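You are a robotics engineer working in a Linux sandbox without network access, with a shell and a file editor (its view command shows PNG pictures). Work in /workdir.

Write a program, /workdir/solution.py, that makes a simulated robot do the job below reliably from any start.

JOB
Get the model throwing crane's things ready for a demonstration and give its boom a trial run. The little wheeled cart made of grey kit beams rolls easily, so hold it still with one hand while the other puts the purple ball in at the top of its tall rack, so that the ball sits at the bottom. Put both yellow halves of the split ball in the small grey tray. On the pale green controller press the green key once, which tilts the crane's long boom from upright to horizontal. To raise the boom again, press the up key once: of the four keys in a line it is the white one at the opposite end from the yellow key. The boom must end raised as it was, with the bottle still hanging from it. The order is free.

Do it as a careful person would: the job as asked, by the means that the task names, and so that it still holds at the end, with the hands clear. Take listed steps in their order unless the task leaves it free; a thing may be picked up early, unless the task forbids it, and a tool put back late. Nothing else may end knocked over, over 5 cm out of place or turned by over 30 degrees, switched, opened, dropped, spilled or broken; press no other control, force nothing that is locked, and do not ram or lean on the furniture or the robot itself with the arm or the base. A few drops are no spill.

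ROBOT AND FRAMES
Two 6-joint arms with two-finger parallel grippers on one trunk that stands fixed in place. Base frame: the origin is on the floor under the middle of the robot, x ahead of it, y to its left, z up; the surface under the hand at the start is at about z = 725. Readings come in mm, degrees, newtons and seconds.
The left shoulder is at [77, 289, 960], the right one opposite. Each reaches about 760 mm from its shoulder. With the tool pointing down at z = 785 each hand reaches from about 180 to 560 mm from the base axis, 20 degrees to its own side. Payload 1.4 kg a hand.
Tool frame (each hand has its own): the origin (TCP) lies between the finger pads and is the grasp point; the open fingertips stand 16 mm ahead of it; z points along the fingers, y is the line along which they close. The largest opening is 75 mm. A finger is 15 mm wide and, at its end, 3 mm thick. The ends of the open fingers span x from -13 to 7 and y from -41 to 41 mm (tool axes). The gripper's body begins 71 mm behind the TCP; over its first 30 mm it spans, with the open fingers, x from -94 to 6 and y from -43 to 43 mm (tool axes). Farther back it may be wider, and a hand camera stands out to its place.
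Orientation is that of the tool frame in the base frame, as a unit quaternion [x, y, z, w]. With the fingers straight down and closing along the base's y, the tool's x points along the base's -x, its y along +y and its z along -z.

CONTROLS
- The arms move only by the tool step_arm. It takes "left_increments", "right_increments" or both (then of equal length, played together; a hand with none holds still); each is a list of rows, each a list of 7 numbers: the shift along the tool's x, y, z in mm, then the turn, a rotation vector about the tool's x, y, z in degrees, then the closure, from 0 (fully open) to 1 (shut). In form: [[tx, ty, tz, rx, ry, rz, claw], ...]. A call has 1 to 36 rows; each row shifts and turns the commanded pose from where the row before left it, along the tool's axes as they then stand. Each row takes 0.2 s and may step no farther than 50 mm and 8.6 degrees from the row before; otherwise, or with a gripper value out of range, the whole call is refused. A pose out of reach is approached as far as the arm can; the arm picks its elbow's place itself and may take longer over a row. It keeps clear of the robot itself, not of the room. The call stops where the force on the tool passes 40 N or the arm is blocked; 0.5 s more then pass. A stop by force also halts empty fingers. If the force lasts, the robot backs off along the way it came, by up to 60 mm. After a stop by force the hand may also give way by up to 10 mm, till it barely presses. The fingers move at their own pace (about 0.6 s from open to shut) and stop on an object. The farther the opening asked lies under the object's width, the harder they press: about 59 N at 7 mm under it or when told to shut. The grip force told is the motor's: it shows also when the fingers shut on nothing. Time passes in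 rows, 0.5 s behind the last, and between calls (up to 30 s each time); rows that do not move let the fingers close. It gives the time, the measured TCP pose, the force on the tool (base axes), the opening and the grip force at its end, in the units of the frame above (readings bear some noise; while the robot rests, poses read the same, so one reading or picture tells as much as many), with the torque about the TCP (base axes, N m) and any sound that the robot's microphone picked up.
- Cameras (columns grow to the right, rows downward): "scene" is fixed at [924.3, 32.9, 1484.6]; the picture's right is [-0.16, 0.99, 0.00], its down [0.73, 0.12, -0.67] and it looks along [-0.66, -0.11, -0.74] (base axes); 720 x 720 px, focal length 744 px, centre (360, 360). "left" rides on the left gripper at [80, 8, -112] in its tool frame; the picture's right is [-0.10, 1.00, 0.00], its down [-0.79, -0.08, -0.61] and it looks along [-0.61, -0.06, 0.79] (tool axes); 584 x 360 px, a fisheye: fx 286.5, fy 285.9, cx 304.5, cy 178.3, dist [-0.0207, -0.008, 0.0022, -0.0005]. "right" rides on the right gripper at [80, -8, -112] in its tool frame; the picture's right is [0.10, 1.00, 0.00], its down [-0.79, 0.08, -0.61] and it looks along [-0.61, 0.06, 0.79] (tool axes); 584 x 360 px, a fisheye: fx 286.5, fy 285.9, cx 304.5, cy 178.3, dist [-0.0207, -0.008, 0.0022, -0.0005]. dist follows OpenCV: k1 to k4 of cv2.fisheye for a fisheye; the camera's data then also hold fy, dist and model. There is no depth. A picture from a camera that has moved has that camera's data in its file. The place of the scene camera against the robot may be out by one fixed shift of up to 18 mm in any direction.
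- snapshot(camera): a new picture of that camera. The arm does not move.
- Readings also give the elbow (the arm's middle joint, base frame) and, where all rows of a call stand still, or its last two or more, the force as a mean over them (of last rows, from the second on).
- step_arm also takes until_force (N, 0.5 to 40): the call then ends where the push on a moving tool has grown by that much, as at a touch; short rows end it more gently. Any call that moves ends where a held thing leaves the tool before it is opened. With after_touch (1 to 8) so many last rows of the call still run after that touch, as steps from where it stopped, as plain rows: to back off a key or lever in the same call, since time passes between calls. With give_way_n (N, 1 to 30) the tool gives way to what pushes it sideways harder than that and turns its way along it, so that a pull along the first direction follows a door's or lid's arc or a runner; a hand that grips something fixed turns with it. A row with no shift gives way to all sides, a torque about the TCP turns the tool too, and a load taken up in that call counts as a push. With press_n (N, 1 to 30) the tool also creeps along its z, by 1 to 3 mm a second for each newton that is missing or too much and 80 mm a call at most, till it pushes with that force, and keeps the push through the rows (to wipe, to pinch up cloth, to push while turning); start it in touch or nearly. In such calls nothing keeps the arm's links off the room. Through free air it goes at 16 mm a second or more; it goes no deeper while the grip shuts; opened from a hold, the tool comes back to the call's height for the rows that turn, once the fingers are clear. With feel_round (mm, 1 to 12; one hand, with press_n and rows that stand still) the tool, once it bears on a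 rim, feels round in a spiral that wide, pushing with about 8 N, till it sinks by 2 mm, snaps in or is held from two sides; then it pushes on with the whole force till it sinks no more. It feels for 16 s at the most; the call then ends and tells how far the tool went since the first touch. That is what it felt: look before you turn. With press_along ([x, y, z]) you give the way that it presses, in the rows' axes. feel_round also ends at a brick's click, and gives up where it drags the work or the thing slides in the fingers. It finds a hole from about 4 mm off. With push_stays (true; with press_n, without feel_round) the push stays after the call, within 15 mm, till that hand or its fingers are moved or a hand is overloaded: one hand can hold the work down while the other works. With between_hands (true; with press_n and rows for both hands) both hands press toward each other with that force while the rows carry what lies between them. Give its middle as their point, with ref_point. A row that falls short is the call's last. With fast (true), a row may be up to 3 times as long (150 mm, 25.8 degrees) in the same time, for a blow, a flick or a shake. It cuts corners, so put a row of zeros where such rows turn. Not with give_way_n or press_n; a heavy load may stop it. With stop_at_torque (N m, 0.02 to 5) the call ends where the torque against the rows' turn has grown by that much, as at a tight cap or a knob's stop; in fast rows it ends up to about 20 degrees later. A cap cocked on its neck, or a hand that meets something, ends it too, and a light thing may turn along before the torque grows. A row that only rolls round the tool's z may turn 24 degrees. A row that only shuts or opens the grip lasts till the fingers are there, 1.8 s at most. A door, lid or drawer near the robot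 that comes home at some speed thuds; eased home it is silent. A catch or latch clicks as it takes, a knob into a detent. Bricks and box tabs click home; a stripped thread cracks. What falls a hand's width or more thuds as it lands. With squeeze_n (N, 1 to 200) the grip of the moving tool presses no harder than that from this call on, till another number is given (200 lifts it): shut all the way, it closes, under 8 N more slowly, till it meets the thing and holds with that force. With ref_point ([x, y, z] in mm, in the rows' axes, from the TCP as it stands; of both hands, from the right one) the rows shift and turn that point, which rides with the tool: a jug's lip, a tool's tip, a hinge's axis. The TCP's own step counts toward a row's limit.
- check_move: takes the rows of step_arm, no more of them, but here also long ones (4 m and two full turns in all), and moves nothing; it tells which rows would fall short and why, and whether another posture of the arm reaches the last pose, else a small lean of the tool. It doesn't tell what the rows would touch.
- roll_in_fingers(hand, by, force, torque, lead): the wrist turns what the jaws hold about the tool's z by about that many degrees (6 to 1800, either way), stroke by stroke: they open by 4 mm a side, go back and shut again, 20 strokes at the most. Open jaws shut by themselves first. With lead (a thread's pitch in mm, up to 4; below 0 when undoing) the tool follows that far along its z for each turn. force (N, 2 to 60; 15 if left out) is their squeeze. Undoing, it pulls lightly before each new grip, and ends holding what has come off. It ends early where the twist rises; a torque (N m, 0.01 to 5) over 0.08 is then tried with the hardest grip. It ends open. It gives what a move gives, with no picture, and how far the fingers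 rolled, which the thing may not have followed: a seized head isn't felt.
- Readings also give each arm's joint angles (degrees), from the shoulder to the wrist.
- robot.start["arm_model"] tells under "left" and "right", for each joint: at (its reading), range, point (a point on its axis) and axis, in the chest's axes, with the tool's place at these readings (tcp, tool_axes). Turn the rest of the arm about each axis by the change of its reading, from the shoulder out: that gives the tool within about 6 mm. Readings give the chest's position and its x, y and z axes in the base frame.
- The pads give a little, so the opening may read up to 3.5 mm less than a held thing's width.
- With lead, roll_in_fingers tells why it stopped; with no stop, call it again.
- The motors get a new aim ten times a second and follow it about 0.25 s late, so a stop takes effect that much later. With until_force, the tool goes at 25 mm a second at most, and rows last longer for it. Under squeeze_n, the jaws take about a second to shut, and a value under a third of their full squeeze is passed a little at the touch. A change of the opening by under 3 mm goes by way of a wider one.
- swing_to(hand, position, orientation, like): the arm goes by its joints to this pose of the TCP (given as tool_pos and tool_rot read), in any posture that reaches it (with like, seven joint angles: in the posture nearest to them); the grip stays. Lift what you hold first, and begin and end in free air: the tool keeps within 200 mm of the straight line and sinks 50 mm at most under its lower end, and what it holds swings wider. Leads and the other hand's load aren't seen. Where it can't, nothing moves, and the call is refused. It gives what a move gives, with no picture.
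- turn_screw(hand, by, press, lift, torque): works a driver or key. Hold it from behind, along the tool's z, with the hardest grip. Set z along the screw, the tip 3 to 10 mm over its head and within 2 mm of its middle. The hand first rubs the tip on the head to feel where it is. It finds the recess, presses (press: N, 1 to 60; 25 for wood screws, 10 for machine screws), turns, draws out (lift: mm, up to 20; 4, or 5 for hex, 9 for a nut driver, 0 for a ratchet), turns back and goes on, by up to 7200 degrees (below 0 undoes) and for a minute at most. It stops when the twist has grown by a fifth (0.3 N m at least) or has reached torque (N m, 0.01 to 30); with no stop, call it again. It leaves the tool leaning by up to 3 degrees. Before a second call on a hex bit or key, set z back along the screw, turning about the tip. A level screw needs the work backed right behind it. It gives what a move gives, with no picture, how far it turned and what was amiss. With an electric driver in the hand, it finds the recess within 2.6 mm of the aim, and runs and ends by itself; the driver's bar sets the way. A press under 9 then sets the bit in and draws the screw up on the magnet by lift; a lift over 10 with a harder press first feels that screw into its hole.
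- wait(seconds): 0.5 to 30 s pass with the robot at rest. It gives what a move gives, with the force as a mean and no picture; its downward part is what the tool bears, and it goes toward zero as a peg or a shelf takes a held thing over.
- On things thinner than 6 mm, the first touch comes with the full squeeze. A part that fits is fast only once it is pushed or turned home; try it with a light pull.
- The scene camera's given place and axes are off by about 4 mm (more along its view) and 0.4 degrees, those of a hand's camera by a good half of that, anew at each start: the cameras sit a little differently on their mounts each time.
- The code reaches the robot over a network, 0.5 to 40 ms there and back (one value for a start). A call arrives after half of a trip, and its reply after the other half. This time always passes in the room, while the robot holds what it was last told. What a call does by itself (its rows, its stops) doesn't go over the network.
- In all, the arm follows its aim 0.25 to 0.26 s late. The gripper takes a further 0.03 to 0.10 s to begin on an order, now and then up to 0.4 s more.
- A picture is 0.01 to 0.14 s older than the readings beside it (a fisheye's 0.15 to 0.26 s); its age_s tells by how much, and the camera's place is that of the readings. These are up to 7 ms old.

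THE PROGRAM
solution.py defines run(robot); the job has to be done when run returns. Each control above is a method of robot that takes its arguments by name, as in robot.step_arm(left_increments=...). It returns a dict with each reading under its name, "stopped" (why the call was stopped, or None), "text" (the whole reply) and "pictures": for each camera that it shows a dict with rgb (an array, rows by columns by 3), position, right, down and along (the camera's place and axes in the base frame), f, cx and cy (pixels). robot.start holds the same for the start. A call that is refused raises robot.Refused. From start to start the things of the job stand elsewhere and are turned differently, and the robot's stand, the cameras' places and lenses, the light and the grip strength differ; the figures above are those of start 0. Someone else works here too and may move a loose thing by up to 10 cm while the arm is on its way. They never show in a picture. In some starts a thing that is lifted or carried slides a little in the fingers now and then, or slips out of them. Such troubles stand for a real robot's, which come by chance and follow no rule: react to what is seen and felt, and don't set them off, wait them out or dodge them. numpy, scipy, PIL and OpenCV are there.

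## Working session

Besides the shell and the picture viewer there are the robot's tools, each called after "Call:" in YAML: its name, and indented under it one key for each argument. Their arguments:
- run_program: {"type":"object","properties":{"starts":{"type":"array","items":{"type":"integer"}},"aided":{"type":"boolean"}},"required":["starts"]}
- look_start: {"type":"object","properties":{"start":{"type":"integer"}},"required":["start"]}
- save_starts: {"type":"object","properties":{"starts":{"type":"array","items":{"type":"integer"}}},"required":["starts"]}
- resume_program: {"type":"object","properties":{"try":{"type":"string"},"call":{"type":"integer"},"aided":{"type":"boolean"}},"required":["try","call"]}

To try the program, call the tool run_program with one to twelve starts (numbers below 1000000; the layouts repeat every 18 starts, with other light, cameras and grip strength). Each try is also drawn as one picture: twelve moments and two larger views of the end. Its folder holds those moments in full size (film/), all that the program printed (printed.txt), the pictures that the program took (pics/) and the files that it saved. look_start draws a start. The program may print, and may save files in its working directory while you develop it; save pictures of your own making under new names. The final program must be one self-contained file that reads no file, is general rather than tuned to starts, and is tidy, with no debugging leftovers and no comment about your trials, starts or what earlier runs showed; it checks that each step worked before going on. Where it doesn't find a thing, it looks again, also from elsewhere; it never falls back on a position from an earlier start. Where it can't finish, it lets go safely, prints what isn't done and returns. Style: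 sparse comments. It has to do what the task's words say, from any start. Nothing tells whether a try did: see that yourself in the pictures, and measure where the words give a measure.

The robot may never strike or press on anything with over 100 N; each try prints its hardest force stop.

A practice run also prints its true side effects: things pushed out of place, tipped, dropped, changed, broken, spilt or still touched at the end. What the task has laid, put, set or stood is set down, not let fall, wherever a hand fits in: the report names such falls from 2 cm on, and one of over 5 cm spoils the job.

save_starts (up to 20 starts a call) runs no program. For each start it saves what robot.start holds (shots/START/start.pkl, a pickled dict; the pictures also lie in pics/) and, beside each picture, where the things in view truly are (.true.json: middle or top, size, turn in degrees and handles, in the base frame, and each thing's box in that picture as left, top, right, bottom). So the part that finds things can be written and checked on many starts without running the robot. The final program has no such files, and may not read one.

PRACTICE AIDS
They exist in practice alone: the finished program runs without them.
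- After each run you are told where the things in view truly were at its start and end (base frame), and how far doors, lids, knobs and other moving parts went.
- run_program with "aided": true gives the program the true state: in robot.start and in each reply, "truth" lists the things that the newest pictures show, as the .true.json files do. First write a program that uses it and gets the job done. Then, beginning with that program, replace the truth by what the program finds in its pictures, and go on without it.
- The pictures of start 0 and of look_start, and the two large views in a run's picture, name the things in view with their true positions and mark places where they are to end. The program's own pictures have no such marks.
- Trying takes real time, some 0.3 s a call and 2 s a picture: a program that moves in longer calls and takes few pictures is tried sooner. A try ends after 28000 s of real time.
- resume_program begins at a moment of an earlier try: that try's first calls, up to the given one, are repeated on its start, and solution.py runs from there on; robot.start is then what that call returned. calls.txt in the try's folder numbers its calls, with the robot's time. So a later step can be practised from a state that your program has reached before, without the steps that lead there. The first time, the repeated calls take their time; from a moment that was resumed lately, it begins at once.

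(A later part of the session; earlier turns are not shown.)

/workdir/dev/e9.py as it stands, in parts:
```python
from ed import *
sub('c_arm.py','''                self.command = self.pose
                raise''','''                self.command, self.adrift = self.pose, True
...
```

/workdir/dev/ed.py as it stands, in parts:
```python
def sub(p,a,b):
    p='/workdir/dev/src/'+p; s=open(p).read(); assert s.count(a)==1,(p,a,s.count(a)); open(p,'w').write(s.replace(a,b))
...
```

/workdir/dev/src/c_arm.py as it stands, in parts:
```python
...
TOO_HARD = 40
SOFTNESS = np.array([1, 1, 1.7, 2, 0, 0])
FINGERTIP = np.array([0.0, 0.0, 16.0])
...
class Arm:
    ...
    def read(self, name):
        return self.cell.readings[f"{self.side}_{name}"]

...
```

```bash
cd /workdir/dev; python3 - <<'F'
from ed import sub
sub('c_arm.py','SOFTNESS = np.array([1, 1, 1.7, 2, 0, 0])','SOFTNESS = np.array([1, 1, 2, 2, 0, 0])')
F
./final.sh; cat src/b_vision.py; python3 - <<'F'
import ast,collections
src=open('/workdir/solution.py').read(); t=ast.parse(src)
defs=set()
for n in ast.walk(t):
    if isinstance(n,(ast.FunctionDef,ast.ClassDef)): defs.add(n.name)
for n in t.body:
    if isinstance(n,ast.Assign):
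        for x in ast.walk(n):
            if isinstance(x,ast.Name) and isinstance(x.ctx,ast.Store): defs.add(x.id)
    if isinstance(n,(ast.Import,ast.ImportFrom)):
        for a in n.names: defs.add(a.asname or a.name)
used=collections.Counter()
st=set()
for n in ast.walk(t):
    if isinstance(n,ast.Name) and isinstance(n.ctx,ast.Load): used[n.id]+=1
    if isinstance(n,ast.Attribute):
        if isinstance(n.ctx,ast.Load): used[n.attr]+=1
        else: st.add(n.attr)
print('unused',[d for d in defs|st if not used[d] and not d.startswith('__')])
print('max line',max(map(len,src.split('\n'))), 'prints',src.count('print('),'opens',src.count('open('))
F
```

```text
1424 /workdir/solution.py

# ---------------------------------------------------------------- seeing

X, Y, Z = np.eye(3)
BENCH_COLOUR = (62, 60, 56)
SPOTS = np.array(list(itertools.product((330, 480, 630), (-300, -150, 0, 150, 300))))
SIGNS = np.array(list(itertools.product((-1, 1), repeat=3)))


class View:
    """A picture and its camera."""

    def __init__(self, picture):
        self.rgb = picture["rgb"]
        axes = np.array([picture["right"], picture["down"], picture["along"]]).T
        self.pose = Pose(picture["position"], Rotation.from_matrix(axes).as_matrix())
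        self.focal = np.array([picture["f"], picture.get("fy", picture["f"])])
        self.centre = np.array([picture["cx"], picture["cy"]]) - 0.5
        self.dist = picture.get("dist")
        self.free = np.ones(self.rgb.shape[:2], np.uint8)
        self.layers = {}
        self.slack = (40, 40, 8, 0.05, 0.05, 15) if self.dist is None else (40, 40, 20, 3, 3, 15)
        if self.dist is not None:
            rows, columns = np.indices(self.free.shape)
            self.free[np.hypot(columns - self.centre[0], rows - self.centre[1]) > 1.03 * self.focal[0]] = 0

    def _stretch(self, angle):
        return np.polyval([*self.dist[::-1], 1], angle ** 2)

    def project(self, points):
        v = (np.asarray(points, float) - self.pose.p) @ self.pose.R
        if self.dist is None:
            return self.centre + self.focal * v[..., :2] / np.maximum(v[..., 2:], 1)
        off = np.linalg.norm(v[..., :2], axis=-1, keepdims=True) + 1e-9
        angle = np.minimum(np.arctan2(off, v[..., 2:]), 1.7)
        return self.centre + self.focal * v[..., :2] / off * angle * self._stretch(angle)

    def rays(self, pixels):
        v = (np.asarray(pixels, float) - self.centre) / self.focal
        off = np.linalg.norm(v, axis=-1, keepdims=True) + 1e-9
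        angle = np.arctan(off) if self.dist is None else off / self._stretch(off / self._stretch(off / self._stretch(off)))
        return np.concatenate([v / off * np.sin(angle), np.cos(angle)], -1) @ self.pose.R.T

    def at_height(self, pixels, z):
        rays = self.rays(pixels)
        return self.pose.p + rays * (z - self.pose.p[2]) / rays[..., 2:]

    def sample(self, image, points):
        return lookup(image, self.project(points))

    def layer(self, sigma):
        """The picture's contrast at one scale, with its slopes down and to the right."""
        if sigma not in self.layers:
            seen = contrast(self.rgb, self.free, sigma)
            self.layers[sigma] = (seen, *np.gradient(seen, axis=(0, 1)))
        return self.layers[sigma]

    def without(self, mask):
        view = copy.copy(self)
        view.free, view.layers = self.free * ~ndimage.binary_dilation(mask, iterations=3), {}
        return view

    def hide_ball(self, centre, radius):
        self.hide(centre + radius * unit([v for v in itertools.product((-1, 0, 1), repeat=3) if any(v)]))

    def hide(self, corners):
        """Marks what lies behind a convex body as not to be used."""
        share = np.linspace(0, 0.5, 3)[:, None, None, None]
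        points = (corners[:, None] * share + corners[None] * (1 - share)).reshape(-1, 3)
        cv2.fillConvexPoly(self.free, cv2.convexHull(self.project(points).round().astype(np.int32)), 0)


def lookup(image, pixels):
    flat = np.asarray(pixels, np.float32).reshape(-1, 2)
    padded = np.zeros((-(-len(flat) // 256) * 256, 2), np.float32)
    padded[:len(flat)] = flat
    values = cv2.remap(image, padded.reshape(-1, 256, 2), None, cv2.INTER_LINEAR)
    return values.reshape(-1, *image.shape[2:])[:len(flat)].reshape(pixels.shape[:-1] + image.shape[2:])


def blur(image, sigma):
    return cv2.GaussianBlur(image, (0, 0), sigma).reshape(image.shape)


def contrast(rgb, free, sigma):
    """Local contrast at one scale, which light and colour cast hardly change."""
    weight = free.astype(np.float32)[..., None]
    logs = np.log(rgb.astype(np.float32) + 25) * weight
    band = blur(logs, sigma) / (blur(weight, sigma) + 1e-4) - blur(logs, 2.5 * sigma) / (blur(weight, 2.5 * sigma) + 1e-4)
    power = blur((band ** 2).mean(2, keepdims=True) * weight, 4 * sigma) / (blur(weight, 4 * sigma) + 1e-4)
    return band / np.sqrt(power + 0.03 ** 2) * weight


class Part:
    """A rounded rectangle with a thickness; paint may colour its two flat faces."""

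    def __init__(self, colour, centre, size, corner, along=X, face=Z, paint=None):
        self.colour, self.half, self.corner, self.paint = np.array(colour, float), np.array(size) / 2, corner, paint
        self.pose = Pose(centre, np.array([along, np.cross(face, along), face]).T)

    def meet(self, eye, rays):
        """Distances, normals and colours where rays from the eye enter the part."""
        o, d = (eye - self.pose.p) @ self.pose.R, rays @ self.pose.R + 1e-9
        middle, reach = -o / d, self.half / np.abs(d)
        near, far = middle - reach, middle + reach
        core, flat = self.half[:2] - self.corner + 1e-3, d[:, :2]
        square = (flat ** 2).sum(1)
        ends = []
        for t, sign in ((near[:, :2].max(1), -1), (far[:, :2].min(1), 1)):
            at = o[:2] + flat * t[:, None]
            rel = o[:2] - np.sign(at) * core
            b = (rel * flat).sum(1)
            root = np.sqrt(np.maximum(0, b ** 2 - square * ((rel ** 2).sum(1) - self.corner ** 2)))
            ends.append(np.where((np.abs(at) > core).all(1), (sign * root - b) / square, t))
        t = np.maximum(ends[0], near[:, 2])
        hit = np.flatnonzero((t > 0) & (t < np.minimum(ends[1], far[:, 2]) - 1e-3))
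        t, d, on_face = t[hit], d[hit], (near[:, 2] > ends[0])[hit]
        at = o + d * t[:, None]
        side = np.c_[at[:, :2] - np.clip(at[:, :2], -core, core), np.full(len(t), 1e-6)]
        normal = unit(np.where(on_face[:, None], -np.sign(d[:, 2:]) * Z, side))
        colour = np.tile(self.colour, (len(t), 1))
        if self.paint and on_face.any():
            colour[on_face] = self.paint(self, at[on_face], d[on_face])
        return hit, t, normal @ self.pose.R.T, colour


def holes(part, at, direction):
    end = part.half[0] - part.corner
    offset = np.c_[wrap(at[:, 0] + end, end / round(end / 4.9) * 2), at[:, 1]]
    through = offset + direction[:, :2] * 2 * part.half[2] / np.abs(direction[:, 2:])
    inside = np.linalg.norm(offset, axis=1, keepdims=True) < 2.7
    clear = np.linalg.norm(through, axis=1, keepdims=True) < 2.5
    return np.where(inside, np.where(clear, BENCH_COLOUR, part.colour * 0.48), part.colour)


def beam(colour, a, b, face):
    along = np.subtract(b, a)
    face = unit(face - unit(along) * (face @ unit(along)))
    return Part(colour, np.add(a, b) / 2, (np.linalg.norm(along) + 9.4, 9.4, 7.8), 4.7, unit(along), face, holes)


class Model:
    """The look of a thing, in a frame that stands on the bench; a match of sure or more is the thing."""

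    def __init__(self, name, parts, sure, grain=1.3, period=360):
        self.name, self.parts, self.sure, self.grain, self.period = name, parts, sure, grain, period
        self.corners = np.vstack([part.pose(SIGNS * part.half) for part in parts])
        self.middle = self.corners.mean(0)

    def render(self, pose, eye, rays):
        """Colours along the rays, which rays meet the thing, and the point of it that each shows or passes."""
        shape = rays.shape[:2]
        eye, rays = pose.inverse()(eye), rays.reshape(-1, 3) @ pose.R
        depth, image = np.full(len(rays), np.inf), np.tile(np.float32(BENCH_COLOUR), (len(rays), 1))
        for part in self.parts:
            towards = part.pose.p - eye
            cone = np.sqrt(max(0, 1 - (part.half @ part.half) / (towards @ towards)))
            near = np.flatnonzero(rays @ unit(towards) > cone - (cone == 0))
            hit, t, normal, colour = part.meet(eye, rays[near])
            front = t < depth[near[hit]]
            index = near[hit[front]]
            depth[index] = t[front]
            image[index] = colour[front] * (0.72 + 0.28 * normal[front, 2:])
        mask = np.isfinite(depth).reshape(shape)
        gap, nearest = ndimage.distance_transform_edt(~mask, return_indices=True)
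        depth = np.where(mask.any(), depth.reshape(shape)[tuple(nearest)], 1.0)
        return image.reshape(*shape, 3), gap if mask.any() else gap + 1e3, eye + rays.reshape(*shape, 3) * depth[..., None]

    def expect(self, view, pose, sigma):
        """Points of the thing that the view should show, with their contrast."""
        step = 2 if sigma > 1.9 else 1
        box, pad = view.project(pose(self.corners)), 5 * sigma
        low = np.maximum(box.min(0) - pad, 0).astype(int)
        high = np.minimum(box.max(0) + pad, view.free.shape[::-1]).astype(int)
        if (high - low).min() < 12:
            return np.zeros((0, 3)), np.zeros((0, 3))
        pixels = np.stack(np.meshgrid(np.arange(low[0], high[0], step), np.arange(low[1], high[1], step)), -1)
        image, gap, points = self.render(pose, view.pose.p, view.rays(pixels))
        free = view.free[pixels[..., 1], pixels[..., 0]]
        wanted = contrast(image, free, sigma / step)
        use = (gap <= 1.5 * sigma / step + 1) & (free > 0)
        thin = max(1, int(use.sum()) // 9000)
        return points[use][::thin], wanted[use][::thin]

    def fit(self, view, guess, sigmas, slack=(20, 20, 20, 4, 4, 4), start=None):
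        """Refines a pose, coarse to fine; slack is how far it may be off. Returns it with its match, 0 to 1."""
        pose, match, slack = start or guess, 0.0, np.array(slack, float)
        for sigma in sigmas:
            points, wanted = self.expect(view, pose, sigma)
            if len(points) < 200:
                return pose, 0.0
            seen, slope_y, slope_x = view.layer(sigma)
            for _ in range(7):
                pivot, room = pose(self.middle), pose(points)
                pixels = view.project(room)
                moves = [room + 0.1 * a for a in (X, Y, Z)] + [room + np.cross(np.radians(0.1) * a, room - pivot) for a in (X, Y, Z)]
                flow = np.stack([view.project(m) - pixels for m in moves], -1) * 10
                J = lookup(slope_x, pixels)[..., None] * flow[:, None, 0] + lookup(slope_y, pixels)[..., None] * flow[:, None, 1]
                found = lookup(seen, pixels)
                match = float((found * wanted).sum() / np.sqrt((found ** 2).sum() * (wanted ** 2).sum() + 1e-9))
                error = wanted * max(match, 0.6) - found
                weight = 40 / len(points) / (1 + (error ** 2).mean(1, keepdims=True))
                JW = (J * weight[..., None]).reshape(-1, 6).T
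                drift = np.r_[pivot - guess(self.middle), rotvec(pose.R @ guess.R.T)]
                step = 1.5 * np.linalg.solve(JW @ J.reshape(-1, 6) + np.diag(0.2 / slack ** 2),
                                             JW @ error.ravel() - 0.2 * drift / slack ** 2)
                spin = turn(step[3:])
                pose = Pose(pivot + step[:3] + spin @ (pose.p - pivot), spin @ pose.R)
        return pose, match

    def track(self, view, guess, reach=48):
        """Finds the thing near where it is expected in a hand camera's picture."""
        points, wanted = self.expect(view, guess, 2.5)
        if len(points) < 200:
            return guess, 0.0
        stamp = np.zeros((*view.free.shape, 3), np.float32)
        u, v = np.clip(view.project(guess(points)).round().astype(int), 0, np.array(view.free.shape[::-1]) - 1).T
        stamp[v, u] = wanted
        seen = np.pad(view.layer(2.5)[0], ((reach, reach), (reach, reach), (0, 0)))
        scores = cv2.matchTemplate(seen, stamp, cv2.TM_CCORR)
        middle = np.array([u.mean(), v.mean()])
        fits = []
        for row, column in peaks(scores, 3, 9):
            swing = Rotation.align_vectors([view.rays(middle + [column - reach, row - reach])], [view.rays(middle)])[0]
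            start = Pose(view.pose.p + swing.apply(guess.p - view.pose.p), swing.as_matrix() @ guess.R)
            fits.append(self.fit(view, guess, (4, 2.5), start=start))
        return self.fit(view, guess, (2, 1.3, 1.3), start=max(fits, key=lambda f: f[1])[0])

    def search(self, view, spot):
        """Finds the thing, turned any way, on the stretch of bench around a spot."""
        cell, side, turns = 2.5, 56, np.arange(0, self.period, 8 * self.grain)
        level = self.corners[self.corners[:, 2] < 85].mean(0)
        span = np.arange(-side - 46, side + 47) * cell
        grid = np.stack(np.meshgrid(span + spot[0], span + spot[1], [TABLE + level[2]]), -1)[:, :, 0]
        seen = contrast(view.sample(view.rgb, grid), view.sample(view.free, grid), self.grain)
        power, spot = (seen ** 2).sum(2), grid.mean((0, 1))
        rays = unit(spot + grid[:2 * side + 1, :2 * side + 1] - grid[side, side] - view.pose.p)
        scores = []
        for yaw in turns:
            pose = Pose(spot - turn([0, 0, yaw]) @ level, turn([0, 0, yaw]))
            image, gap, points = self.render(pose, view.pose.p, rays)
            use = ((gap < 3) & (points[..., 2] < 85)).astype(np.float32)
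            stamp = contrast(image, np.ones_like(use), self.grain) * use[..., None]
            energy = cv2.matchTemplate(power, use, cv2.TM_CCORR) + 0.3 * use.sum()
            scores.append(cv2.matchTemplate(seen, stamp, cv2.TM_CCORR) / np.sqrt(energy * (stamp ** 2).sum() + 1e-3))
        fits = []
        for k, row, column in peaks(np.array(scores), 4, (3, 9, 9)):
            R = turn([0, 0, turns[k]])
            guess = Pose(grid[row + side, column + side] - R @ level, R)
            fits.append(self.fit(view, guess, (4, 4, 2.5, 2) if self.grain > 1 else (2, 1.3), view.slack))
        return self.stand(view, max(fits, key=lambda f: f[1] * self.shown(view, f[0]))[0])

    def locate(self, view, last=None):
        """The thing's place, or None if it isn't seen. Where it last stood, a part of it is enough."""
        fits = [self.stand(view, last)] if last else []
        for spot in sorted(SPOTS, key=lambda spot: np.linalg.norm(spot - (last.p[:2] if last else SPOTS.mean(0)))):
            if any(match > self.sure + 0.04 for _, match in fits):
                break
            fits.append(self.search(view, spot))
        for place, match in sorted(fits, key=lambda fit: -fit[1]):
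            stayed = last and np.linalg.norm(place.p - last.p) < 40 and abs(wrap(place.yaw - last.yaw, self.period)) < 10
            if match > self.sure * (0.7 if stayed else 1):
                return place
        return None

    def shown(self, view, pose):
        return view.sample(view.free, pose(self.corners)).mean() ** 0.5

    def stand(self, view, guess):
        """Refines the place of the thing standing on the bench; returns it with its match."""
        pose, match = self.fit(view, guess, (2, 1.3, 1.0), view.slack)
        upright = Rotation.align_vectors([UP], [pose.R[:, 2]])[0].as_matrix()
        eye, R = view.pose.p, turn([0, 0, bearing(upright @ pose.R[:, 0])])
        ray = upright @ (pose(self.middle) - eye)
        middle = eye + ray * (TABLE + self.middle[2] - eye[2]) / ray[2]
        return Pose(middle - R @ self.middle, R), match * self.shown(view, pose)


def peaks(scores, count, apart):
    found = np.argwhere(scores == ndimage.maximum_filter(scores, apart))
    return found[np.argsort(-scores[tuple(found.T)])[:count]]

unused ['_', 'run']
max line 133 prints 2 opens 0
```

```bash
cd /workdir; cp -r dev/src dev/src_036; ls runs/026_start203; grep -c . runs/026_start203/calls.txt; tail -12 runs/026_start203/calls.txt | cut -c1-220
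```

```text
calls.txt
film
film.png
pics
printed.txt
solution.py
143
132 283.4 s snapshot
133 285.7 s step_arm
134 289.2 s step_arm
135 289.2 s snapshot
136 295.1 s step_arm
137 297.4 s step_arm
138 301.9 s wait
139 301.9 s snapshot
140 305.6 s wait
141 311.6 s step_arm
142 311.6 s snapshot
143 312.7 s snapshot
```

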